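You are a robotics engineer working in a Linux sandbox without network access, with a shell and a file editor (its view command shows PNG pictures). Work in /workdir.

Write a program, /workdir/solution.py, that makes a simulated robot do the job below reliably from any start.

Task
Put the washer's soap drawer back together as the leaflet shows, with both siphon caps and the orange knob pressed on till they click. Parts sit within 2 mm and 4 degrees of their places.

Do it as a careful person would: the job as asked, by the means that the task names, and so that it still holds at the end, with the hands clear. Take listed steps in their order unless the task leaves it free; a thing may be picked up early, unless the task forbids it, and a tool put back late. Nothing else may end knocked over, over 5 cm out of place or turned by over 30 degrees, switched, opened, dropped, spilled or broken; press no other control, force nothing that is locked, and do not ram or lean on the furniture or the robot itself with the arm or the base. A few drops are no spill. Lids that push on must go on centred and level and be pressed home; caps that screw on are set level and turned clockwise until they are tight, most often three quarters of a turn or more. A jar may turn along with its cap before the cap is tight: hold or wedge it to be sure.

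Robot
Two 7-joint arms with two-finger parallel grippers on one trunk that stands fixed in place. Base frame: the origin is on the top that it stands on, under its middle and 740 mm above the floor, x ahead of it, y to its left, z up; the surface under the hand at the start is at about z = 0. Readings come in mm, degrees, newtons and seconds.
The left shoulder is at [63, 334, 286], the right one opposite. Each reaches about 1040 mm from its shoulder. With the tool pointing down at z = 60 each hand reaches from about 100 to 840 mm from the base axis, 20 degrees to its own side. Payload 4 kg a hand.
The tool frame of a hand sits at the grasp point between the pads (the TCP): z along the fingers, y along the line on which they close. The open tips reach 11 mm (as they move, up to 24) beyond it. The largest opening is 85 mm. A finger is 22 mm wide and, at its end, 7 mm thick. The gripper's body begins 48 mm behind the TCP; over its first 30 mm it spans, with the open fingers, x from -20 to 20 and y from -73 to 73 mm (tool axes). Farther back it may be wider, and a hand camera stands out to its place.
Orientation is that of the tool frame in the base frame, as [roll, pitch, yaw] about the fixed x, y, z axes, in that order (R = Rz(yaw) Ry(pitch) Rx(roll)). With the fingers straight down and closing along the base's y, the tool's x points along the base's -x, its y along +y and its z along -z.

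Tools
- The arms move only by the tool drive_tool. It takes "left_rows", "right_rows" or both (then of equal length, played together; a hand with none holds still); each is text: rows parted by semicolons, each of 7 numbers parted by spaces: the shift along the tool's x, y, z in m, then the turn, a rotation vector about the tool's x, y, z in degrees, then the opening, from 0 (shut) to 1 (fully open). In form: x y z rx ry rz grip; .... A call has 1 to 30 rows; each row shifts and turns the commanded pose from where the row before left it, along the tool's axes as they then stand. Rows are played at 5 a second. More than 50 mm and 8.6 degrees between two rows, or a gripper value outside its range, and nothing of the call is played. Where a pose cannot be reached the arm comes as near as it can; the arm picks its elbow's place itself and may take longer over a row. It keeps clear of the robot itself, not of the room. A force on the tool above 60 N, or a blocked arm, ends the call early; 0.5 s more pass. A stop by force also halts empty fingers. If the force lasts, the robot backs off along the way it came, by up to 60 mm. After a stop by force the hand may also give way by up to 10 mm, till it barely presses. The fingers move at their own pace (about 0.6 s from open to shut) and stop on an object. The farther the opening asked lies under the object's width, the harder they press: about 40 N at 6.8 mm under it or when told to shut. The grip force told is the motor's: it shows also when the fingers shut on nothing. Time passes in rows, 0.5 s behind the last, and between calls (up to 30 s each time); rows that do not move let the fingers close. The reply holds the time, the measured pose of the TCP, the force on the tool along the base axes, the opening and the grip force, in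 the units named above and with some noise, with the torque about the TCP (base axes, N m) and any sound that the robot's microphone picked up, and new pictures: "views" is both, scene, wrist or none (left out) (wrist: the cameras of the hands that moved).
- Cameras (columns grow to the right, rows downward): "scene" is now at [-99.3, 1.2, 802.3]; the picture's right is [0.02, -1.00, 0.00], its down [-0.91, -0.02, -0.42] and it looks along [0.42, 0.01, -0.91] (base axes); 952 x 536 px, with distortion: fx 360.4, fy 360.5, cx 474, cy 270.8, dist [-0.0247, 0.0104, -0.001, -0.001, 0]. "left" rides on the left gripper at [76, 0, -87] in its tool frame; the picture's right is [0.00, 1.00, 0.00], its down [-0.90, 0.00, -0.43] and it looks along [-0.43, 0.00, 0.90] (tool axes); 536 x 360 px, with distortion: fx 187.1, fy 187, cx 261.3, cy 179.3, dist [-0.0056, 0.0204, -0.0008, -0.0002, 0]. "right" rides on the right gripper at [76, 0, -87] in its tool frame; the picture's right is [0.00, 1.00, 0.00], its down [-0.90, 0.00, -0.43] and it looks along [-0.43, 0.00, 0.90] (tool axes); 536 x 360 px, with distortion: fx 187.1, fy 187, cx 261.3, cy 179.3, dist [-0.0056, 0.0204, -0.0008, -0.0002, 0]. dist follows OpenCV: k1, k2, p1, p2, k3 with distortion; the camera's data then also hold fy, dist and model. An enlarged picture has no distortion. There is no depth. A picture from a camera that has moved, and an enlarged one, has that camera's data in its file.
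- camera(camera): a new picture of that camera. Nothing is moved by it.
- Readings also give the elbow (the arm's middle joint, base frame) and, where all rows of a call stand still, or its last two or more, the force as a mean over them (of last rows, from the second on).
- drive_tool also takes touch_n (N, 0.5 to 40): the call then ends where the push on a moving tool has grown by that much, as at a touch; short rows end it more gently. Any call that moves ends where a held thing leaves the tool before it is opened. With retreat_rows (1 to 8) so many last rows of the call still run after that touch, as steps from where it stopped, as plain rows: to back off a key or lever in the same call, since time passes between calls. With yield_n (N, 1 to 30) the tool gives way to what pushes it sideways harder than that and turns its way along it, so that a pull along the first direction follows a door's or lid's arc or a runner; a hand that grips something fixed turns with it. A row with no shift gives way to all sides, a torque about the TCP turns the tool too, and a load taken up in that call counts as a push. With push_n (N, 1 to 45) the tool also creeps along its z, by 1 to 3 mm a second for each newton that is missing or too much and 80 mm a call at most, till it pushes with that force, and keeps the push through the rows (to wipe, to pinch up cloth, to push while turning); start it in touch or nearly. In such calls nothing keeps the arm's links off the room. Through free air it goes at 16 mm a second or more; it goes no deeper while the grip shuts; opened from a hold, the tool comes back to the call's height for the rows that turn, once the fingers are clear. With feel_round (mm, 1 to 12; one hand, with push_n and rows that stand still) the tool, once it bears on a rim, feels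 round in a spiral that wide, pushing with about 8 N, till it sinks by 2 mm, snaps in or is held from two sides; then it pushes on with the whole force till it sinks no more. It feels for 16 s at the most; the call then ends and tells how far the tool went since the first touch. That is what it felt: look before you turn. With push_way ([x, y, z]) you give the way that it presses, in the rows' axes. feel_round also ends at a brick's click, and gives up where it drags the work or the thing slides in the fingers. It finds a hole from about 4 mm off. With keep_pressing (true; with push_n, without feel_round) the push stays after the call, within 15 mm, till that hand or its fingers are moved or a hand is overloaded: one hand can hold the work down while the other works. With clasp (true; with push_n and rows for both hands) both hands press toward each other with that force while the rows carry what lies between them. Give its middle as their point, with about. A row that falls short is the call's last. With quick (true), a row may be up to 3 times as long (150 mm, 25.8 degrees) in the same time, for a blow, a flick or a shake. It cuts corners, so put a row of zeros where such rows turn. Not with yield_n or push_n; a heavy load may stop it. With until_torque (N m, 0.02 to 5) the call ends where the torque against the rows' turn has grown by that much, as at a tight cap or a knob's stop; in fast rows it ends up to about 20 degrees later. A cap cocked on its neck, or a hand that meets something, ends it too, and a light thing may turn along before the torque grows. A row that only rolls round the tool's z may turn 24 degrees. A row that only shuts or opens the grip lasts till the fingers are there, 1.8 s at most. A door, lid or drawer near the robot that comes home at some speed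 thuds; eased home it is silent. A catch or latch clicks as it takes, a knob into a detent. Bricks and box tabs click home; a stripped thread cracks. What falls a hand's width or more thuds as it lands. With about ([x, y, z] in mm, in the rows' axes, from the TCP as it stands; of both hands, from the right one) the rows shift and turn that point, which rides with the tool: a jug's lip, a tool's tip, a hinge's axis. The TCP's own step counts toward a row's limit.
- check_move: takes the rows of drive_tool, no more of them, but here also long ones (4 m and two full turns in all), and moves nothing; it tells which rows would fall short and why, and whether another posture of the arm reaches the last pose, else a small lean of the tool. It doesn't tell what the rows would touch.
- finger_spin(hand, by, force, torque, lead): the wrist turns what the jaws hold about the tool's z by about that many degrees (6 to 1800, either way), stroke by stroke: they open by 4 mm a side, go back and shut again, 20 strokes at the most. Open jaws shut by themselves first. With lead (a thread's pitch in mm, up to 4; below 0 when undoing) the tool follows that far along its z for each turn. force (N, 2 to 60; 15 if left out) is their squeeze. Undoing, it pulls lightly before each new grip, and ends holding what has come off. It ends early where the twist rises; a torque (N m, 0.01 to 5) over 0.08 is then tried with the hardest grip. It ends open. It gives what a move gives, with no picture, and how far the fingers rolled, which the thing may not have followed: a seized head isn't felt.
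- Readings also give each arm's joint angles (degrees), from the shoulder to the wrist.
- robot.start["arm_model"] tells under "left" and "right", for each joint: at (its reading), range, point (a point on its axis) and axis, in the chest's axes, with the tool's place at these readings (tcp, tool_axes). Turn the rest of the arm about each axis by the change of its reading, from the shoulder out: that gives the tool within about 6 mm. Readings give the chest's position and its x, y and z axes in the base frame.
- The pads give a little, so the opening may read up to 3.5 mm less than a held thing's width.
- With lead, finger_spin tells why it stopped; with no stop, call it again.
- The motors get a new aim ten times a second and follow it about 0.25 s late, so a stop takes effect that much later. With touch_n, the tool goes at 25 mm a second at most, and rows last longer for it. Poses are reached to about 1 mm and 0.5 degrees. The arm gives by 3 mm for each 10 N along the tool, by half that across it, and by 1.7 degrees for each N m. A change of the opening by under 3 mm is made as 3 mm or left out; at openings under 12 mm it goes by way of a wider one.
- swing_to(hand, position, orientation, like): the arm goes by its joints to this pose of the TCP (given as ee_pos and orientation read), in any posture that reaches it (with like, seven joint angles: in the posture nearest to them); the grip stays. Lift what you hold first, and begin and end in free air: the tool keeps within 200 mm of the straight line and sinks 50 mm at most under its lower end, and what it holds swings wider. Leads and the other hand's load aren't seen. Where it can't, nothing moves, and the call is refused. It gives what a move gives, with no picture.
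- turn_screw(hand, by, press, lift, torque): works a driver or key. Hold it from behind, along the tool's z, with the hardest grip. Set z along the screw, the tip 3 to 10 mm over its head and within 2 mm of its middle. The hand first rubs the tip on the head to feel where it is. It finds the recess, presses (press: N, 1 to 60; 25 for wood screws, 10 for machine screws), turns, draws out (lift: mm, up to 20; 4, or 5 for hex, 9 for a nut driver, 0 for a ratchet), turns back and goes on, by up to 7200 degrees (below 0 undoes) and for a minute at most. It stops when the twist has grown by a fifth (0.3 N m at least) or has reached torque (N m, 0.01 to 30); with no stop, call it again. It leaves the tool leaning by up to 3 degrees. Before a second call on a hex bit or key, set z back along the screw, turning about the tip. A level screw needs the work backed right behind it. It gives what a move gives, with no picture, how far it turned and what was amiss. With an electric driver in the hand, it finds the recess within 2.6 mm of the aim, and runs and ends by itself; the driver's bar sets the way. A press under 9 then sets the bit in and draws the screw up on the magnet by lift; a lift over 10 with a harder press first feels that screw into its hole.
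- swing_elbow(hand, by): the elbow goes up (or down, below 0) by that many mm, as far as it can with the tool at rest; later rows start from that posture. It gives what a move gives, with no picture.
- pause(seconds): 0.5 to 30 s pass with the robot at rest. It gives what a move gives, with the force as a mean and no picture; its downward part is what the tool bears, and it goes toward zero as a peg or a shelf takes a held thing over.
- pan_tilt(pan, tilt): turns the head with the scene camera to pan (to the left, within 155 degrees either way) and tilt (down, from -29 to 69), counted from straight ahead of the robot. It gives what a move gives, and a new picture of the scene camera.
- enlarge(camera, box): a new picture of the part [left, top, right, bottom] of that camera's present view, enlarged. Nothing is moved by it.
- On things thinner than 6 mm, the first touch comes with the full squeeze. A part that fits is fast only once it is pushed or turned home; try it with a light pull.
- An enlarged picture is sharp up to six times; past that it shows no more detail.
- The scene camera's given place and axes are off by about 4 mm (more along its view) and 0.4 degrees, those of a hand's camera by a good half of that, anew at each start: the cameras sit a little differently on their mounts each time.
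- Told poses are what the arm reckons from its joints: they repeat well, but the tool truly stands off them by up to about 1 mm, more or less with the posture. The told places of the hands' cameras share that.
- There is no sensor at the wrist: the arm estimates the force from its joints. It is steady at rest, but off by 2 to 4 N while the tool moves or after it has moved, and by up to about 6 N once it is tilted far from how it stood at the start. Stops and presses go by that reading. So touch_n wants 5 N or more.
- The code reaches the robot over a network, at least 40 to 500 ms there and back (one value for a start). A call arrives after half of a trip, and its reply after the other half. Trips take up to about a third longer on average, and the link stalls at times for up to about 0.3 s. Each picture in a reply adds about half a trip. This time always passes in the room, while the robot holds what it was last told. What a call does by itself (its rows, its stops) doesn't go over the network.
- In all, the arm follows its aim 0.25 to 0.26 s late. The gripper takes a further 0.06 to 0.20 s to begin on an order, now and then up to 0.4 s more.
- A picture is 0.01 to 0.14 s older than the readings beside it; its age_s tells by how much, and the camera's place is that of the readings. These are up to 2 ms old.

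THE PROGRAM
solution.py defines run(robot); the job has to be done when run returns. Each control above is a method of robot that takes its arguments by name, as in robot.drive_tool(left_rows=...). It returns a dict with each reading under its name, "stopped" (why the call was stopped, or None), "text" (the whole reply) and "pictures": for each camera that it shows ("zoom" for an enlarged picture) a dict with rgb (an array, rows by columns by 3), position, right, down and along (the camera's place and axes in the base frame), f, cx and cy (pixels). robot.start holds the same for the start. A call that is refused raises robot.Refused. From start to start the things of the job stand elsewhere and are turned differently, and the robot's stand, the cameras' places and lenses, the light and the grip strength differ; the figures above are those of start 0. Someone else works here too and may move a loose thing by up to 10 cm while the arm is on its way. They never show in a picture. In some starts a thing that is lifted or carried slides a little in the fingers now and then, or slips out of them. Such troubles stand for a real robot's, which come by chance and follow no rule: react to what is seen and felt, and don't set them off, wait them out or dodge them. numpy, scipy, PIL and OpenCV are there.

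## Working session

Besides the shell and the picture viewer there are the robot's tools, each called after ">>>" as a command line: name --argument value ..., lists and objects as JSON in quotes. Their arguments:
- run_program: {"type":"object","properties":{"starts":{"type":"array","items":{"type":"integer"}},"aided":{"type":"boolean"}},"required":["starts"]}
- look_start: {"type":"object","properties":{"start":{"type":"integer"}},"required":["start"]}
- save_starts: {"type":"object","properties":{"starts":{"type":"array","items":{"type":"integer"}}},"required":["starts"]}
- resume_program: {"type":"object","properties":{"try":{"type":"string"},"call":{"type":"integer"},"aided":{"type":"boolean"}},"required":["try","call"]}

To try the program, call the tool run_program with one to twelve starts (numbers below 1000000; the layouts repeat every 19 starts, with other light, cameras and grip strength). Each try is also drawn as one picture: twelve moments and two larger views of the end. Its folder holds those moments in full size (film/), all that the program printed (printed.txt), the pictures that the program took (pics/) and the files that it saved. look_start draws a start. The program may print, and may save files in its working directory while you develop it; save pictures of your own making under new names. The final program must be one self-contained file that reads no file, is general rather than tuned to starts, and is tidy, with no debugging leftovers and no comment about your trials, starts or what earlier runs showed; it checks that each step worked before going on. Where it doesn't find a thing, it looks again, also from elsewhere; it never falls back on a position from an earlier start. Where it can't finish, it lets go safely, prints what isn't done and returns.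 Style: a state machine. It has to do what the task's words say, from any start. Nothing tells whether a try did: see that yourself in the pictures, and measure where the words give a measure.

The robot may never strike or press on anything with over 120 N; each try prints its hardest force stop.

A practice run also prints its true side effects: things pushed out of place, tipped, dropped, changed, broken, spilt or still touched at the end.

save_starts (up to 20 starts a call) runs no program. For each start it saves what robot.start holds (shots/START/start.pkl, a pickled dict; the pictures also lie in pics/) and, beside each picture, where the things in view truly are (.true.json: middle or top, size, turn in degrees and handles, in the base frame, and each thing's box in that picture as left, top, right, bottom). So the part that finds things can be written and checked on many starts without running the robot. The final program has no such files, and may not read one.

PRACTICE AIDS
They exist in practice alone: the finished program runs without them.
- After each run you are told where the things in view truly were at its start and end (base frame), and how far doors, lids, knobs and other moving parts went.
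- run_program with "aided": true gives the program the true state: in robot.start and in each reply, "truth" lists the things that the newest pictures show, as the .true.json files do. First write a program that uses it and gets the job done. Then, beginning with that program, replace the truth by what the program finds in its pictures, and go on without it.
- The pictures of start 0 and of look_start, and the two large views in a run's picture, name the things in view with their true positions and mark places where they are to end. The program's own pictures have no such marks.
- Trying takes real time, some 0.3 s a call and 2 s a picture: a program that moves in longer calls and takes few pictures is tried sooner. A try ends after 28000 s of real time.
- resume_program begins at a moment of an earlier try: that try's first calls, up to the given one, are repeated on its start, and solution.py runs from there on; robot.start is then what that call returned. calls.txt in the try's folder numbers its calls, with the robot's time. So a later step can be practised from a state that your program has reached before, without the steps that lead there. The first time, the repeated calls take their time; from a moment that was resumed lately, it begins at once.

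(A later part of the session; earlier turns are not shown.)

```bash
cd /workdir && wc -l src/* && cat build.sh
```

```text
   127 src/base0.py
   124 src/debug.py
    21 src/e1.py
    32 src/e2.py
    64 src/e3.py
    23 src/e4.py
   108 src/p1_head.py
   188 src/p2_solids.py
   241 src/p3_vision.py
    82 src/p4_models.py
   197 src/p5_parts.py
   206 src/p6_search.py
   298 src/p7_arm.py
   211 src/p8_bench.py
   209 src/p9_plan.py
   418 src/pa_job.py
  2549 total
#!/bin/bash
# usage: build.sh final | dev [cfgfile]
cd /workdir
cat src/p[0-9a-z]_*.py > solution.py
if [ "$1" != final ]; then cat src/debug.py >> solution.py; [ -n "$2" ] && cat $2 >> solution.py; fi
python3 -m py_compile solution.py && wc solution.py
```

```bash
cd /workdir && cat src/p1_head.py src/p7_arm.py
```

```text
"""Put the washer's soap drawer together, step by step as its leaflet shows.

Each part goes through the same states: find it with the head camera, measure
it from close by, pick it up, pass it to the other hand if it lay on its side,
line it up over its place by camera, lower it by feel, let go and check it.

Lengths are in mm, angles in degrees, forces in N. A pose is a 4 x 4 matrix, in
the robot's base frame unless said otherwise.
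"""
import collections
import functools
import itertools

import cv2
import numpy as np
from scipy import ndimage
from scipy.optimize import least_squares
from scipy.spatial.transform import Rotation


# ---------------------------------------------------------------- geometry

X, Y, Z = np.eye(3)


def unit(v):
    v = np.asarray(v, float)
    return v / np.maximum(np.linalg.norm(v, axis=-1, keepdims=True), 1e-12)


def spin(vector):
    """Rotation matrix of a rotation vector."""
    return cv2.Rodrigues(np.radians(np.asarray(vector, float)))[0]


def spin_vector(R):
    return Rotation.from_matrix(R).as_rotvec(degrees=True)


def pose(place=(0, 0, 0), R=None):
    T = np.eye(4)
    T[:3, 3] = place
    if R is not None:
        T[:3, :3] = R
    return T


def shift(x=0.0, y=0.0, z=0.0):
    return pose((x, y, z))


def turn(axis, degrees):
    return pose(R=spin(axis * degrees))


def twist(v):
    """Pose of a shift and a rotation vector, given as six numbers."""
    return pose(v[:3], spin(v[3:]))


def invert(T):
    return pose(-T[:3, :3].T @ T[:3, 3], T[:3, :3].T)


def about(point, T):
    """The move T, made about this point instead of the origin."""
    return shift(*point) @ T @ shift(*-np.asarray(point, float))


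def raised(T, height):
    return shift(z=height) @ T


def backed(T, length):
    """A tool pose, drawn back along its fingers."""
    return T @ shift(z=-length)


def apply(T, points):
    return np.asarray(points, float) @ T[:3, :3].T + T[:3, 3]


def angle_between(a, b):
    return float(np.degrees(np.arccos(np.clip(unit(a) @ unit(b), -1, 1))))


def yaw_of(T):
    return float(np.degrees(np.arctan2(T[1, 0], T[0, 0])))


def roll_pitch_yaw(T):
    M = turn(Z, -yaw_of(T)) @ T
    return [float(np.degrees(np.arctan2(-M[1, 2], M[1, 1]))), float(np.degrees(np.arctan2(-M[2, 0], M[0, 0]))), yaw_of(T)]


def blend(A, B, share):
    """The pose that lies `share` of the straight way from A to B."""
    R = A[:3, :3] @ spin(share * spin_vector(A[:3, :3].T @ B[:3, :3]))
    return pose(A[:3, 3] + share * (B[:3, 3] - A[:3, 3]), R)


def distance(A, B):
    """How far two poses lie apart, in mm and in degrees."""
    return (float(np.linalg.norm(A[:3, 3] - B[:3, 3])),
            float(np.linalg.norm(spin_vector(A[:3, :3].T @ B[:3, :3]))))


DOWN = turn(X, 180)


# ------------------------------------------------------------------- the arms

class Setback(Exception):
    """A step did not work as planned; the job decides how to go on."""


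def link(a, b, half, taper=0.0):
    """A link of a finger, between two pins given as (y, z)."""
    a, b = np.r_[0, a], np.r_[0, b]
    z = unit(b - a)
    return Block((-half, half), (-6.3, 6.3), (-4.5, np.linalg.norm(b - a) + 4.5), top=(taper, 0),
                 T=pose(a, np.stack([X, np.cross(z, X), z], 1)))


@functools.lru_cache(maxsize=None)
def gripper(opening):
    """The hand at this opening, in its tool frame."""
    h, t = opening / 2, tip_reach(opening)
    bodies = [Block((-20, 20), (-42, 42), (-80, -48), top=(0, 22)), Block((-20, 20), (-42, 42), (-90, -80)),
              Block((-58, -30), (-15, 15), (-110, -80)), Block((20, 102), (-18, 18), (-120, -90)),
              Block((0, 78), (-47, 47), (-190, -142)),
              Round((0, 0), (46, 46), (-310, -142)), Round((0, 0), (38, 38), (-142, -90))]
    crank = np.array([np.interp(opening, (0, 30, 60, 85), v) for v in ((56, 61, 63, 63), (-64, -72, -80, -89))])
    for s in SIDES:
        root, inner, outer, elbow, drive = np.array([(13, -80), (h + 7.5, t - 44.5), (h + 26, t - 51), crank, (35, -81)]) * (s, 1)
        bodies += [Block((-11, 11), (s * h, s * (h + 7)), (t - 37.5, t)),
                   Block((-8, 8), (s * (h + 7), s * (h + 13)), (t - 40, t - 6)),
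                   link(root, inner, 19.5, 5), link(inner, outer, 14), link(elbow, outer, 14), link(drive, elbow, 14)]
    return Shape(bodies, spacing=4.0)


def thinned(points, cell):
    """One of the points from each cube of this size."""
    return points[np.unique(np.floor(points / cell), axis=0, return_index=True)[1]]


def rod(a, b, radius):
    z = unit(b - a)
    x = unit(np.cross(z, np.eye(3)[np.argmin(np.abs(z))]))
    body = Round((0, 0), (radius, radius), (-0.8 * radius, np.linalg.norm(b - a) + 0.8 * radius))
    return Solids.of([body]).moved(pose(a, np.stack([x, np.cross(z, x), z], 1)))


def zyz(R):
    """Both sets of z-y-z angles for each rotation matrix."""
    first = np.degrees(np.stack([np.arctan2(R[:, 1, 2], R[:, 0, 2]), np.arccos(np.clip(R[:, 2, 2], -1, 1)),
                                 np.arctan2(R[:, 2, 1], -R[:, 2, 0])], 1))
    return first, first * (1, -1, 1) + (180, 0, 180)


class Chain:
    """Kinematics of a seven-joint arm with a ball shoulder and a ball wrist."""

    SWIVELS = np.radians(np.arange(-75, 76, 15))
    LINK_RADII = np.array([58, 52, 52, 52, 52, 58, 52, 50, 50, 50])

    def __init__(self, model, chest):
        points, axes = np.array(model["point"], float), unit(model["axis"])
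        tool = pose(model["tcp"], np.array(model["tool_axes"]).T)
        for i in reversed(range(7)):
            back = shift(*points[i]) @ turn(axes[i], -model["at"][i]) @ shift(*-points[i])
            points[i + 1:], axes[i + 1:], tool = apply(back, points[i + 1:]), axes[i + 1:] @ back[:3, :3].T, back @ tool
        self.points, self.axes = points + chest, np.round(axes)
        self.tool = pose(tool[:3, 3] + chest, np.round(tool[:3, :3]))
        self.limits = np.array(model["range"], float)
        self.shoulder = np.r_[self.points[0, :2], self.points[1, 2]]
        self.upper, self.fore, self.hand = np.diff(np.r_[self.points[[1, 3, 5], 2], self.tool[2, 3]])

    def forward(self, postures):
        """The tool's poses, and the centres of balls that fill the links, for rows of joint angles."""
        postures = np.atleast_2d(postures)
        G, joints = np.tile(np.eye(4), (len(postures), 1, 1)), []
        for point, axis, angles in zip(self.points, self.axes, postures.T):
            joints.append(G[:, :3, :3] @ point + G[:, :3, 3])
            link = np.tile(np.eye(4), (len(postures), 1, 1))
            link[:, :3, :3] = Rotation.from_rotvec(np.outer(angles, axis), degrees=True).as_matrix()
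            link[:, :3, 3] = point - link[:, :3, :3] @ point
            G = G @ link
        balls = np.concatenate([np.linspace(joints[1], joints[3], 6), np.linspace(joints[3], joints[5], 5)[1:]])
        return G @ self.tool, balls.swapaxes(0, 1)

    def inverse(self, T):
        """Joint angles for a tool pose, for each swivel of the elbow, and their room to the limits."""
        line = T[:3, 3] - self.hand * T[:3, 2] - self.shoulder
        span, u = np.linalg.norm(line), unit(line)
        bend = np.arccos(np.clip((span ** 2 - self.upper ** 2 - self.fore ** 2) / (2 * self.upper * self.fore), -1, 1))
        up = unit(Z - u * u[2])
        along = np.clip((span ** 2 + self.upper ** 2 - self.fore ** 2) / (2 * span * self.upper), -1, 1)
        out = np.outer(np.cos(self.SWIVELS), up) + np.outer(np.sin(self.SWIVELS), np.cross(u, up))
        z = along * u + np.sqrt(1 - along ** 2) * out
        x = np.sqrt(1 - along ** 2) * u - along * out
        shoulder = np.stack([x, np.cross(z, x), z], 2)
        wrist = (shoulder @ spin(Y * np.degrees(bend))).swapaxes(1, 2) @ T[:3, :3] @ self.tool[:3, :3].T
        elbow = np.full((len(z), 1), np.degrees(bend))
        postures = np.vstack([np.hstack([a, elbow, b]) for a in zyz(shoulder) for b in zyz(wrist)])
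        postures = (postures * self.axes.sum(1) + 180) % 360 - 180
        room = np.minimum(postures - self.limits[:, 0], self.limits[:, 1] - postures) * (0.3, 1, 0.3, 1.5, 0.3, 1, 0.4)
        return postures, np.minimum(room.min(1), postures[:, 3] - 15)

    def refine(self, posture, T):
        """Corrects a posture from `inverse` for the small sideways offsets of the links."""
        for _ in range(3):
            tools = self.forward(posture + np.vstack([np.zeros(7), np.eye(7)]) / 10)[0]
            misses = np.c_[tools[:, :3, 3] - T[:3, 3], 5 * spin_vector(tools[:, :3, :3] @ T[:3, :3].T)]
            posture = posture - np.linalg.lstsq(10 * (misses[1:] - misses[0]).T, misses[0], rcond=None)[0]
        return posture


class Arm:
    """One arm: its readings, its camera and its moves.

    `held` is the pose of its `load` in the tool frame. `whim` blurs the costs of
    its postures, so that a step that failed is tried in another way.
    """

    REST = {"left": (-35, 0, 0, 80, 0, 100, 0), "right": (0, 0, 0, 80, 0, 100, 0)}

    def __init__(self, robot, name):
        self.robot, self.name = robot, name
        self.chain = Chain(robot.start["arm_model"][name], np.array(robot.start["chest position"]))
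        self.rest = np.array(self.REST[name], float)
        self.load, self.held, self.clicked = None, None, False
        self.whim, self.random = 0.0, np.random.default_rng(0)
        self.read(robot.start)
        self.asked = 85.0
        self.view = Picture(robot.start["pictures"][name])
        self.camera = invert(self.T) @ self.view.told

    def read(self, reply):
        self.T = pose(reply[self.name + "_ee_pos"],
                      Rotation.from_euler("xyz", reply[self.name + "_orientation"], degrees=True).as_matrix())
        self.joints = np.array(reply[self.name + "_joint angles"], float)
        self.opening = reply[self.name + "_width"]
        heard = reply["text"].partition("heard:")[2].partition("\n")[0]
        self.clicked |= "snap" in heard or "click" in heard
        if self.load and self.opening < 0.8:
            self.load.lose(self.T @ self.held)
            self.load = None
            raise Setback("it slipped out of the fingers")
        return reply

    def stands_at(self, posture):
        tools, balls = self.chain.forward([self.joints, posture])
        return np.abs(balls[0] - balls[1]).max() < 10 and max(distance(*tools)) < 3

    def shape(self):
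        return gripper(round(max(self.opening, 0)))

    def pedestal(self):
        return rod(self.chain.shoulder * (1, 1, 0), self.chain.shoulder, 54)

    def solids(self, joints=None):
        """The whole arm as it stands, or in another posture."""
        tools, balls = self.chain.forward(self.joints if joints is None else joints)
        tool = self.T if joints is None else tools[0]
        return (self.shape().solids.moved(tool) + self.pedestal()
                + rod(balls[0, 0], balls[0, 5], 55) + rod(balls[0, 5], balls[0, -1], 50))

    def outline(self):
        """Points on the hand and on what it holds, in the tool frame."""
        points = self.shape().points
        if self.load:
            points = np.vstack([points, apply(self.held, self.load.shape.points)])
        return thinned(points, 14)

    # -- planning

    def link_room(self, postures, obstacles):
        """How far the links keep from the obstacles in each posture."""
        balls = self.chain.forward(postures)[1][:, 1:]
        gaps = obstacles.gaps(balls.reshape(-1, 3), 120).reshape(len(balls), -1)
        return (gaps - Chain.LINK_RADII[1:]).min(1)

    def hand_room(self, postures, points, obstacles):
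        """How far the hand keeps from the obstacles and from its own upper arm in each posture."""
        tools, balls = self.chain.forward(postures)
        placed = points @ tools[:, :3, :3].swapaxes(1, 2) + tools[:, None, :3, 3]
        gaps = (obstacles + self.pedestal()).gaps(placed.reshape(-1, 3), 40).reshape(len(tools), -1)
        own = np.linalg.norm(placed[:, ::3, None] - balls[:, None, :6], axis=3) - Chain.LINK_RADII[:6]
        return np.minimum(gaps.min(1), own.min((1, 2)))

    def posture(self, poses, obstacles, start=None):
        """Cost and joint angles of the best posture for the first pose that can drive on through the others."""
        postures, room = self.chain.inverse(poses[0])
        paths = [postures]
        for T in poses[1:]:
            following, more = self.chain.inverse(T)
            room = np.where(np.abs(following - paths[-1]).max(1) < 60, np.minimum(room, more), -1)
            paths.append(following)
        swivel = np.tile(np.abs(Chain.SWIVELS), 4)
        travel = np.abs(postures - (self.joints if start is None else start))
        costs = travel.max(1) / 120 + travel.sum(1) / 600 + swivel + 6 / np.maximum(room, 0.1) + 3 * (postures[:, 5] < 0)
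        valid = np.flatnonzero(room > 3)
        if not len(valid):
            return np.inf, None
        clear = self.link_room(np.vstack([p[valid] for p in paths]), obstacles).reshape(len(paths), -1).min(0)
        costs = np.where(clear > 18, costs[valid] + 30 / np.maximum(clear, 1), np.inf)
        best = np.argmin(costs)
        if not np.isfinite(costs[best]):
            return np.inf, None
        return costs[best] + self.whim * self.random.random(), self.chain.refine(postures[valid[best]], poses[0])

    def route(self, goal, obstacles, detour=0, attempts=400):
        """Postures that lead to the goal by straight, clear joint moves, or None. Each `detour` gives others."""
        points = self.outline()
        ends = np.array([self.joints, goal])
        links = min(15, self.link_room(ends, obstacles).min() - 3)
        hand = min(22, self.hand_room(ends, points, obstacles).min() - 2)

        def clear(a, b):
            between = np.linspace(a, b, int(np.abs(b - a).max() / 2) + 2)
            return all(self.link_room(part, obstacles).min() > links and self.hand_room(part, points, obstacles).min() > hand
                       for part in (between[2::5], between) if len(part))

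        if not detour and clear(*ends):
            return [goal]
        random = np.random.default_rng(detour)
        from_start, from_goal = [], []
        for attempt in range(attempts):
            centre = (ends.mean(0), ends[0], ends[1], (ends.mean(0) + self.rest) / 2)[attempt % 4]
            via = np.clip(centre + random.normal(size=7) * (6 + 4 * detour + attempt / 10), *(self.chain.limits + (8, -8)).T)
            if self.link_room(via, obstacles)[0] < 25 or self.hand_room(via, points, obstacles)[0] < 35:
                continue
            first, last = clear(ends[0], via), clear(via, goal)
            if first and last:
                return [via, goal]
            if first or last:
                for other in (from_goal if first else from_start)[-2:] if attempt > 60 else ():
                    if clear(via, other):
                        return [via, other, goal] if first else [other, via, goal]
                (from_start if first else from_goal).append(via)
        return None

    # -- moving

    def swing(self, goal, obstacles):
        """Goes to a posture through free air; where the robot refuses a route, it tries others."""
        for attempt in range(5):
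            if self.stands_at(goal):
                return
            route = self.route(goal, obstacles, attempt)
            if route is None:
                break
            try:
                for posture in route:
                    self._swing_straight(posture)
                return
            except self.robot.Refused:
                pass
        raise Setback(f"the {self.name} arm finds no clear way")

    def _swing_straight(self, goal):
        tools = self.chain.forward(np.linspace(self.joints, goal, 21))[0]
        places = tools[:, :3, 3]
        bow = np.linalg.norm(places - np.linspace(places[0], places[-1], 21), axis=1).max()
        if bow > 140 or places[:, 2].min() < min(places[0, 2], places[-1, 2]) - 30:
            self._swing_straight((self.joints + goal) / 2)
            return self._swing_straight(goal)
        reply = self.read(self.robot.swing_to(hand=self.name, position=places[-1].tolist(),
                                              orientation=roll_pitch_yaw(tools[-1]), like=goal.tolist()))
        if reply["stopped"]:
            raise Setback(f"a swing was stopped: {reply['stopped']}")

    def play(self, rows, **options):
        """Plays rows of shift (mm) and turn at the opening last asked for."""
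        for first in range(0, len(rows), 30):
            text = "; ".join(" ".join(f"{v:.6f}" for v in (*np.divide(row[:3], 1000), *row[3:], self.asked / 85))
                             for row in rows[first:first + 30])
            reply = self.read(self.robot.drive_tool(**{self.name + "_rows": text}, **options))
            if reply["stopped"]:
                break
        return reply

    def drive(self, goal, step=12.0, **options):
        """Goes straight to a pose, `step` mm a row. Tells whether nothing stopped it."""
        length, angle = distance(self.T, goal)
        count = int(max(length / step, angle / 4)) + 1
        poses = [blend(self.T, goal, i / count) for i in range(count + 1)]
        steps = [invert(a) @ b for a, b in zip(poses, poses[1:])]
        return not self.play([np.r_[S[:3, 3], spin_vector(S[:3, :3])] for S in steps], **options)["stopped"]

    def trim(self, goal, probes, tolerance=0.5):
        """Nudges the tool till these points of the tool frame lie, seen from above, as they do at the goal."""
        for _ in range(8):
            misses = apply(self.T, probes) - apply(goal, probes)
            if np.linalg.norm(misses * (1, 1, 0.3), axis=1).max() < tolerance and distance(self.T, goal)[1] < 0.6:
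                break
            self.drive(blend(self.T, goal, 0.8) if distance(self.T, goal)[0] < 1.5 else goal, 4)
            tolerance *= 1.07

    def fingers(self, opening):
        self.asked = float(opening)
        self.play([np.zeros(6)])

    def press(self, force):
        self.play([np.zeros(6)] * 6, push_n=force)
```

```bash
cd /workdir && cat src/p8_bench.py src/p9_plan.py
```

```text
# ------------------------------------------------------- what the robot knows

def best(fits):
    return max(fits, key=lambda fit: fit.support)


class Bench:
    """The cameras, the tub, the parts, and all that stands in the arms' way."""

    HEAD_TILT = 62

    def __init__(self, robot):
        self.robot = robot
        self.arms = [Arm(robot, name) for name in ("left", "right")]
        self.parts = leaflet_parts()
        self.head = Picture(robot.start["pictures"]["scene"])
        self.tub = self.leaflet = None
        self.mounts, self.white = {}, {}

    def other(self, arm):
        return self.arms[arm is self.arms[0]]

    def seat(self, part):
        return self.tub @ part.seat

    # -- solids

    def furniture(self):
        solids = MAST + BOOM
        if self.tub is not None:
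            solids += (TABLE + AIRER + STATION.solids).moved(self.tub)
        return solids if self.leaflet is None else solids + LEAFLET.solids.moved(self.leaflet)

    def things(self, *but):
        """The furniture and the parts that lie about or sit in the tub."""
        skipped = (*but, *(arm.load for arm in self.arms))
        return sum((part.solids() for part in self.parts if part not in skipped), self.furniture())

    def obstacles(self, arm, parked=False):
        """All that is in an arm's way, with the other arm as it stands or once it is parked."""
        other = self.other(arm)
        if parked:
            return self.things() + other.solids(other.rest)
        load = other.load.shape.solids.moved(other.T @ other.held) if other.load else NOTHING
        return self.things() + other.solids() + load

    def screens(self, part):
        """What may hide a part from a camera, beside the robot itself."""
        station = Solids.of(TUB_BODIES + CLEATS + RACKS).moved(self.tub)
        return sum((other.solids() for other in self.parts if other is not part), station)

    def ground(self, points):
        """The height of the table, the board or the tub's floor under these points."""
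        x, y, _ = apply(invert(self.tub), points).T
        return self.tub[2, 3] + np.select([(abs(x) < 107) & (abs(y) < 82), (abs(x + 10) < 140) & (abs(y) < 360)], [TUB_FLOOR, BOARD_TOP])

    def settle(self, shape, T):
        """The pose with the shape set down on the ground."""
        return raised(T, self.ground(apply(T, shape.middle)) - apply(T, shape.corners)[:, 2].min())

    def on_table(self, points):
        local = apply(invert(self.tub), points)[..., :2]
        return np.all((local > TABLE.low[0, :2]) & (local < TABLE.high[0, :2]), -1)

    # -- pictures

    def turn_head(self, pan=0, tilt=HEAD_TILT):
        reply = self.robot.pan_tilt(pan=pan, tilt=tilt)
        self.head = self._picture(reply["pictures"]["scene"], "scene")
        return self.head

    def _picture(self, data, camera):
        cover = MAST + self.arms[0].solids() + self.arms[1].solids()
        return Picture(data, self.mounts.get(camera), cover, camera)

    def close_up(self, arm, points, margin=12.0):
        """An enlarged picture of these points, by a hand's camera or (with no arm) the head's."""
        camera = arm.name if arm else "scene"
        view, told = (arm.view, arm.T @ arm.camera) if arm else (self.head, self.head.told)
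        T = told @ self.mounts.get(camera, np.eye(4))
        points = np.reshape(points, (-1, 3))
        pixels = view.project(points, T)
        frame = np.array([view.width, view.height])
        border = margin * view.focal[0] / max((points.mean(0) - T[:3, 3]) @ T[:3, 2], 50)
        size = frame * np.clip(np.max((np.ptp(pixels, axis=0) + 2 * border) / frame), 1 / 6, 1)
        corner = np.clip((pixels.min(0) + pixels.max(0) - size) / 2, 0, frame - size)
        box = [int(round(v)) for v in (*corner, *(corner + size))]
        return self._picture(self.robot.enlarge(camera=camera, box=box)["pictures"]["zoom"], camera)

    def overview(self, arm=None):
        """A picture of the board and the table round it."""
        return self.close_up(arm, apply(self.tub, [(x, y, 0) for x in (-260, 200) for y in (-440, 440)]), 0)

    def learn_white(self, picture):
        floor = np.array([[(x, y, TUB_FLOOR) for x in range(-80, 90, 8)] for y in range(-64, 70, 8)], float)
        colours = sample(picture.blurred(1.0), picture.project(apply(self.tub, floor)))
        self.white[picture.camera] = np.percentile(colours.reshape(-1, 3), 75, axis=0)

    # -- finding

    def find_leaflet(self, picture):
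        guesses = [self.tub @ shift(160, y, 2.5) @ turn(Y, 30) for y in range(-120, 121, 40)]
        tub = TUB.solids.moved(self.tub)
        self.leaflet = best(Fit(LEAFLET, T, [picture], (12, 25, 0.1, 0.1, 0.1, 2.5), 35, tub) for T in guesses).T

    def _unsure(self, part, picture):
        """Pixels that can't show the part, or that may have its colour for another reason."""
        pale = ("white", "grey")
        alike = pale if part.colour in pale else (part.colour,)
        solids = sum((p.solids() for p in self.parts if p is not part and p.colour in alike),
                     picture.cover + LEAFLET.solids.moved(self.leaflet))
        if part.colour in pale:
            solids += TUB.solids.moved(self.tub)
        rows, columns = np.mgrid[:picture.height:4, :picture.width:4]
        beyond = ~self.on_table(picture.on_level(np.c_[columns.ravel(), rows.ravel()], 0)).reshape(rows.shape)
        beyond = beyond.repeat(4, 0).repeat(4, 1)[:picture.height, :picture.width]
        return (grown(paint(picture, solids), 2) > 0) | beyond

    def clues(self, part, picture, spot):
        likeness = colour_map(picture, part.colour, self.white[picture.camera])
        field = np.where(self._unsure(part, picture), np.minimum(2 * likeness - 1, 0), 2 * likeness - 1).astype(np.float32)
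        known = [(p.shape, p.T) for p in self.parts if p is not part and p.T is not None] + [(STATION, self.tub)]
        return Clues(picture, field, known, self.screens(part) + picture.cover, spot)

    def find(self, part, picture):
        """The poses at which this picture may show the part, the likeliest first."""
        likeness = colour_map(picture, part.colour, self.white[picture.camera])
        search = Search(picture, part, likeness, self._unsure(part, picture), self.settle)
        screens = self.screens(part)

        def rated(T):
            fit = Fit(part.shape, T, [picture], (4, 4, 0.3, 4, 4, 6), 8, screens)
            return min(fit.support, fit.count / 40) + search.agreement(fit.T) + 0.1 * fit.T[2, 2] * (part.shape is not CAP), fit.T

        options = sorted(map(rated, search.guesses()), key=lambda option: -option[0])
        random = np.random.default_rng(0)
        for attempt in range(24):
            if not options or options[0][0] > 1.6:
                break
            T = options[attempt % 3 % len(options)][1]
            shaken = about(apply(T, part.shape.middle), twist(random.normal(size=6) * (4, 4, 0, 6, 6, 3))) @ T
            options = sorted(options + [rated(self.settle(part.shape, shaken))], key=lambda option: -option[0])
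        self.scores = [round(o[0], 2) for o in options[:6]]
        return part.distinct([T for score, T in options if score > max(1.0, options[0][0] - 0.3)])

    def look_round(self):
        """Finds the leaflet and all loose parts anew in the head's picture, the large ones first."""
        picture = self.overview()
        self.find_leaflet(picture)
        loose = {part: part.T for part in self.parts if not part.placed}
        for part in loose:
            part.T = None
        for part in sorted(loose, key=lambda part: -part.area):
            part.guesses = self.find(part, picture)
            part.T = part.guesses[0] if part.guesses else loose[part]
        return picture

    def spots(self, part, picture, earlier=None):
        """Where a picture shows the part's colour though no other thing has it, or though it didn't earlier."""
        fresh = ~self._unsure(part, picture)
        if earlier:
            fresh |= np.abs(picture.blurred(1.5) - earlier.blurred(1.5)).max(2) > 14
        mask = fresh & (colour_map(picture, part.colour, self.white[picture.camera]) > 0.5)
        _, _, stats, centres = cv2.connectedComponentsWithStats(ndimage.binary_opening(mask, np.ones((3, 3))).astype(np.uint8))
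        places = picture.on_level(centres, 30)
        return [places[i] for i in 1 + np.argsort(-stats[1:, 4])[:3]
                if stats[i, 4] > 0.03 * part.area * picture.scale(places[i]) ** 2 and self.on_table(places[i])]

    # -- measuring

    def measure(self, part, guesses, pictures):
        """The best fit to these pictures, of the guesses and of their look-alikes."""
        screens = self.screens(part)

        def fitted(T, spread, reach):
            return Fit(part.shape, T, pictures, spread, reach, screens, drift=1.0)

        fit = best(fitted(T, (5, 5, 5, 6, 6, 5), 10) for T in guesses)
        random = np.random.default_rng(0)
        for _ in range(8):
            if fit.support < 0.65:
                shaken = about(apply(fit.T, part.shape.middle), twist(random.normal(size=6) * 5)) @ fit.T
                fit = best([fit, fitted(shaken, (5, 5, 5, 6, 6, 5), 10)])
        rivals = [fitted(T, (1.5, 1.5, 1.5, 2, 2, 2), 3) for T in part.look_alikes(fit.T)]
        self.scores = [round(rival.evidence) for rival in rivals]
        return max(rivals, key=lambda rival: rival.evidence)

    def note(self, part, T):
        """Takes a measured pose as the part's, set on the ground if it is about to touch it."""
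        points = apply(T, part.shape.points)
        clearance = np.min(points[:, 2] - self.ground(points))
        part.T = part.canonical(raised(T, -clearance) if abs(clearance) < 2.5 else T)

    def sits(self, part, T):
        """Whether the part, at this pose, is in its place; a cap or the knob may still want pressing."""
        local = invert(self.seat(part)) @ part.canonical(T)
        rise = np.clip(local[2, 3], -2, part.travel - 4 if part.round else 0)
        off, angle = part.apart(raised(local, -rise), np.eye(4))
        return off < 2.5 and angle < (8 if part.round else 3.5)

    def anchor(self, pictures, part):
        """Corrects the pose of pictures from one viewpoint by the tub in the first of them."""
        screens = sum((p.solids() for p in self.parts if p.placed or p is part), NOTHING)
        fit = Fit(TUB, self.tub, pictures[:1], (1.5, 1.5, 1.5, 0.4, 0.4, 0.4), 4, screens)
        if fit.support < 0.4 or fit.count < 100:
            return []
        for picture in pictures:
            picture.remount(invert(picture.told) @ self.tub @ invert(fit.T) @ picture.T)
        return pictures


# ------------------------------------------------------------------- planning

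STANDOFF = 75.0
LIFT = 90.0
HOVER = 8.0
SIGHT = unit((-0.3, 0, 0.954))

View = collections.namedtuple("View", "cost arm posture")
Pick = collections.namedtuple("Pick", "cost arm posture grip opening")
Place = collections.namedtuple("Place", "cost arm posture T")
HandOver = collections.namedtuple("HandOver", "cost grip giving taking")


def ranked(options):
    return sorted((o for o in options if o is not None and np.isfinite(o.cost)), key=lambda o: o.cost)


def cheapest(options):
    return next(iter(ranked(options)), None)


def reachable(bench, options):
    """Those of the options, the cheapest first, to whose posture the arm has a clear way."""
    for option in ranked(options):
        obstacles = bench.obstacles(option.arm, parked=not bench.other(option.arm).load)
        if option.arm.route(option.posture, obstacles, attempts=50):
            yield option


def room(opening, poses, solids):
    """The least gap between the hand, at these poses, and the solids."""
    points = gripper(round(opening)).points
    return solids.gaps(np.vstack([apply(T, points) for T in poses]), 12).min()


def approach(G):
    return [backed(G, length) for length in (0, 8, 20, 40, STANDOFF)]


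def slanting(azimuth, zenith):
    """A line of sight that looks down at this angle from plumb, toward this bearing."""
    return spin(Z * azimuth) @ spin(-Y * zenith) @ -Z


def plan_view(bench, arms, points, sights, reach, screens=NOTHING, keep_off=NOTHING):
    """The arm and posture whose camera best sees these points; `sights` come in order of liking."""
    centre, views = points.mean(0), []
    for arm in arms:
        hand = thinned(arm.shape().points, 14)
        obstacles = bench.obstacles(arm, parked=not bench.other(arm).load) + keep_off
        for rank, sight in enumerate(sights):
            eye = centre - sight * reach
            blind = rank / 3 + 6 * screens.hide(points, eye).mean()
            aimed = Rotation.align_vectors([sight], [SIGHT])[0].as_matrix()
            options = []
            for roll in range(0, 360, 30):
                R = spin(sight * roll) @ aimed
                T = pose(eye - R @ arm.camera[:3, 3], R)
                if obstacles.gaps(apply(T, hand), 40).min() > 25:
                    cost, posture = arm.posture([T], obstacles)
                    options.append(View(cost + blind + angle_between(R[:, 2], -Z) / 60, arm, posture))
            views.append(cheapest(options))
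    return next(reachable(bench, views), None)


def plan_place(bench, arm, part, held, grip):
    """The best way for this arm to bring the part, held so, down onto its seat."""
    things, obstacles = bench.things(part), bench.obstacles(arm, parked=True)
    options = []
    for angle in range(0, 360, 30) if part.round else (0,):
        T = bench.seat(part) @ turn(Z, angle)
        G = T @ invert(held)
        gap = room(grip.opening(8), [G], things) if G[2, 2] < -0.7 else 0
        if gap > 1:
            cost, posture = arm.posture([raised(G, part.travel + STANDOFF), G], obstacles, arm.rest)
            options.append(Place(cost + 4 / gap + angle_between(G[:3, 2], -Z) / 30, arm, posture, T))
    return cheapest(options)


@functools.lru_cache(maxsize=None)
def hands_apart(giving, taking):
    """The least gap between two hands while one takes a part from the other."""
    def gap(grip, slack, other):
        moving, still = gripper(round(grip.opening(slack))), gripper(round(other.width))
        poses = [invert(other.T) @ T for T in approach(grip.T)]
        return min(still.solids.gaps(np.vstack([apply(T, moving.points) for T in poses]), 12).min(),
                   moving.solids.gaps(apply(invert(poses[0]), still.points), 12).min())

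    first = gap(taking, 12, giving)
    return first if first < 1 else min(first, gap(giving, 10, taking))


def plan_meeting(bench, giver, giving, taking):
    """Where two hands, leaning toward each other like a V, pass a part with these grips."""
    taker, things = bench.other(giver), bench.things()
    a, b = giving.T[:3, 2], taking.T[:3, 2]
    across = unit(b - a)
    downs = [unit(a + b)] if angle_between(a, b) < 150 else [s * giving.T[:3, i] for s in SIDES for i in (0, 1)]
    side = np.sign(giver.chain.shoulder[1])
    meeting = (giving.T[:3, 3] + taking.T[:3, 3]) / 2
    options = [(abs(yaw) / 45 + abs(tilt) / 30 + abs(lean) / 40 + (y == 0) + z / 200, down, yaw, tilt, lean, y, z)
               for down in downs for yaw in (0, -30, 30, -60, 60) for tilt in (0, -20, 20) for lean in (0, 25, -25)
               for y in (-180, 180, 0) for z in (150, 220)]
    found = None
    for liking, down, yaw, tilt, lean, y, z in sorted(options, key=lambda option: option[0])[:120]:
        if found and liking + 4 > found.cost:
            break
        wanted = spin(Z * yaw) @ spin(Y * -lean) @ spin(X * tilt)
        R = wanted @ Rotation.align_vectors([side * Y, -Z], [across, down], [10, 1])[0].as_matrix()
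        T = pose(apply(bench.tub, (0, y, z)) - R @ meeting, R)
        G, H = T @ giving.T, T @ taking.T
        if min(room(giving.width, [G], things), room(taking.width, [H], things)) < 12:
            continue
        cost, first = giver.posture([G, backed(G, STANDOFF)], things + taker.solids(taker.rest), giver.rest)
        if first is not None:
            more, second = taker.posture([backed(H, STANDOFF), H], things + giver.solids(first), taker.rest)
            found = cheapest([found, HandOver(liking + cost + more, taking, first, second)])
    return found


def plan_hand_over(bench, giver, part, giving, places):
    """The best way to pass the part to a placing grip of the other hand; `places` keeps what was planned."""
    taker = bench.other(giver)
    grips = [g for g in part.grips if g.placing and angle_between(g.T[:3, 2], giving.T[:3, 2]) > 55]
    grips = [(g.cost + 6 / hands_apart(giving, g), g) for g in grips if hands_apart(giving, g) > 2]
    options = []
    for cost, grip in sorted(grips, key=lambda option: option[0])[:8]:
        if (taker, grip) not in places:
            places[taker, grip] = plan_place(bench, taker, part, invert(grip.T), grip)
        meeting = places[taker, grip] and plan_meeting(bench, giver, giving, grip)
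        if meeting:
            options.append(meeting._replace(cost=meeting.cost + cost + places[taker, grip].cost))
        if len(options) == 2:
            break
    return cheapest(options)


def clear_picks(bench, part, grips):
    """The clear ways to lift the part with these grips."""
    things, itself, clear = bench.things(part), part.solids(), []
    for grip in grips:
        G = part.T @ grip.entry
        slant = angle_between(G[:3, 2], -Z)
        if slant > 65 or room(grip.span, [backed(G, 1)], things) < 1:
            continue
        choices = []
        for slack in (14, 7, 4):
            opening = grip.opening(grip.span - grip.width + slack)
            gap = room(opening, approach(backed(G, 1)), things)
            if gap > 1 and (grip.span == grip.width or room(opening, approach(G), itself) > 1):
                choices.append((12 / slack + 4 / min(gap, 6), opening))
        if choices:
            clear.append((min(choices)[0] + grip.cost + slant / 30, grip, min(choices)[1]))
    picks = []
    obstacles = {arm: bench.obstacles(arm, parked=True) for arm in bench.arms}
    for (cost, grip, opening), arm in itertools.product(sorted(clear, key=lambda option: option[0]), bench.arms):
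        G = part.T @ grip.entry
        more, posture = arm.posture([backed(G, STANDOFF), G, raised(G, LIFT)], obstacles[arm], arm.rest)
        if posture is not None:
            picks.append(Pick(cost + more, arm, posture, grip, opening))
        if len(picks) == 60:
            break
    return picks


def plan_pick(bench, part):
    """The best pick from which the part can go on to its seat, directly or by the other hand; else any."""
    picks, places, options = clear_picks(bench, part, part.grips), {}, []
    if len(picks) < 10:
        picks += clear_picks(bench, part, filter(None, itertools.islice(rough_grips(part), 4000)))
    for pick in reachable(bench, [pick for pick in picks if pick.grip.placing]):
        place = plan_place(bench, pick.arm, part, invert(pick.grip.T), pick.grip)
        options += [pick._replace(cost=pick.cost + place.cost)] if place else []
        if len(options) == 4:
            break
    for pick in () if options else itertools.islice(reachable(bench, picks), 30):
        hand_over = plan_hand_over(bench, pick.arm, part, pick.grip, places)
        options += [pick._replace(cost=pick.cost + hand_over.cost)] if hand_over else []
        if len(options) == 3:
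            break
    return cheapest(options) or next(reachable(bench, picks), None)


def plan_set_down(bench, arm):
    """A free, level spot in the head's view for what the arm holds, with the fingers from above."""
    part, things, obstacles = arm.load, bench.things(), bench.obstacles(arm)
    tall = things.high[:, 2] > BOARD_TOP + 2
    beside = Solids(things.planes[tall], things.corners[tall])
    spots = apply(bench.tub, [(x, y, 20) for x in range(-240, 101, 20) for y in range(-340, 441, 20)])
    screens = sum((a.solids(a.rest) for a in bench.arms), beside)
    spots = spots[~screens.hide(spots, bench.head.eye, 15)]
    costs = (np.linalg.norm(spots - arm.T[:3, 3], axis=1) / 300 + (bench.ground(spots) < 5)
             - beside.gaps(spots, part.size.max() / 2 + 50) / 20)
    outward = -arm.held[2, :3]
    axis = np.argmax(np.abs(outward))
    lying = pose(R=Rotation.align_vectors([Z], [np.eye(3)[axis] * np.sign(outward[axis])])[0].as_matrix())
    options = []
    for index, angle in itertools.product(np.argsort(costs)[:150], range(0, 360, 30)):
        T = bench.settle(part.shape, shift(*spots[index]) @ turn(Z, angle) @ lying @ shift(*-part.shape.middle))
        G = T @ invert(arm.held)
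        around = np.vstack([apply(T, part.shape.corners) + 15 * s * way for s in SIDES for way in (X, Y)])
        if np.ptp(bench.ground(around)) == 0 and (gap := beside.gaps(apply(G, arm.outline()), 30).min()) > 6:
            cost, posture = arm.posture([raised(G, LIFT), G], obstacles)
            options += [Place(cost + costs[index] + 40 / gap, arm, posture, T)] if posture is not None else []
        if len(options) == 40:
            break
    return next(reachable(bench, options), None)
```

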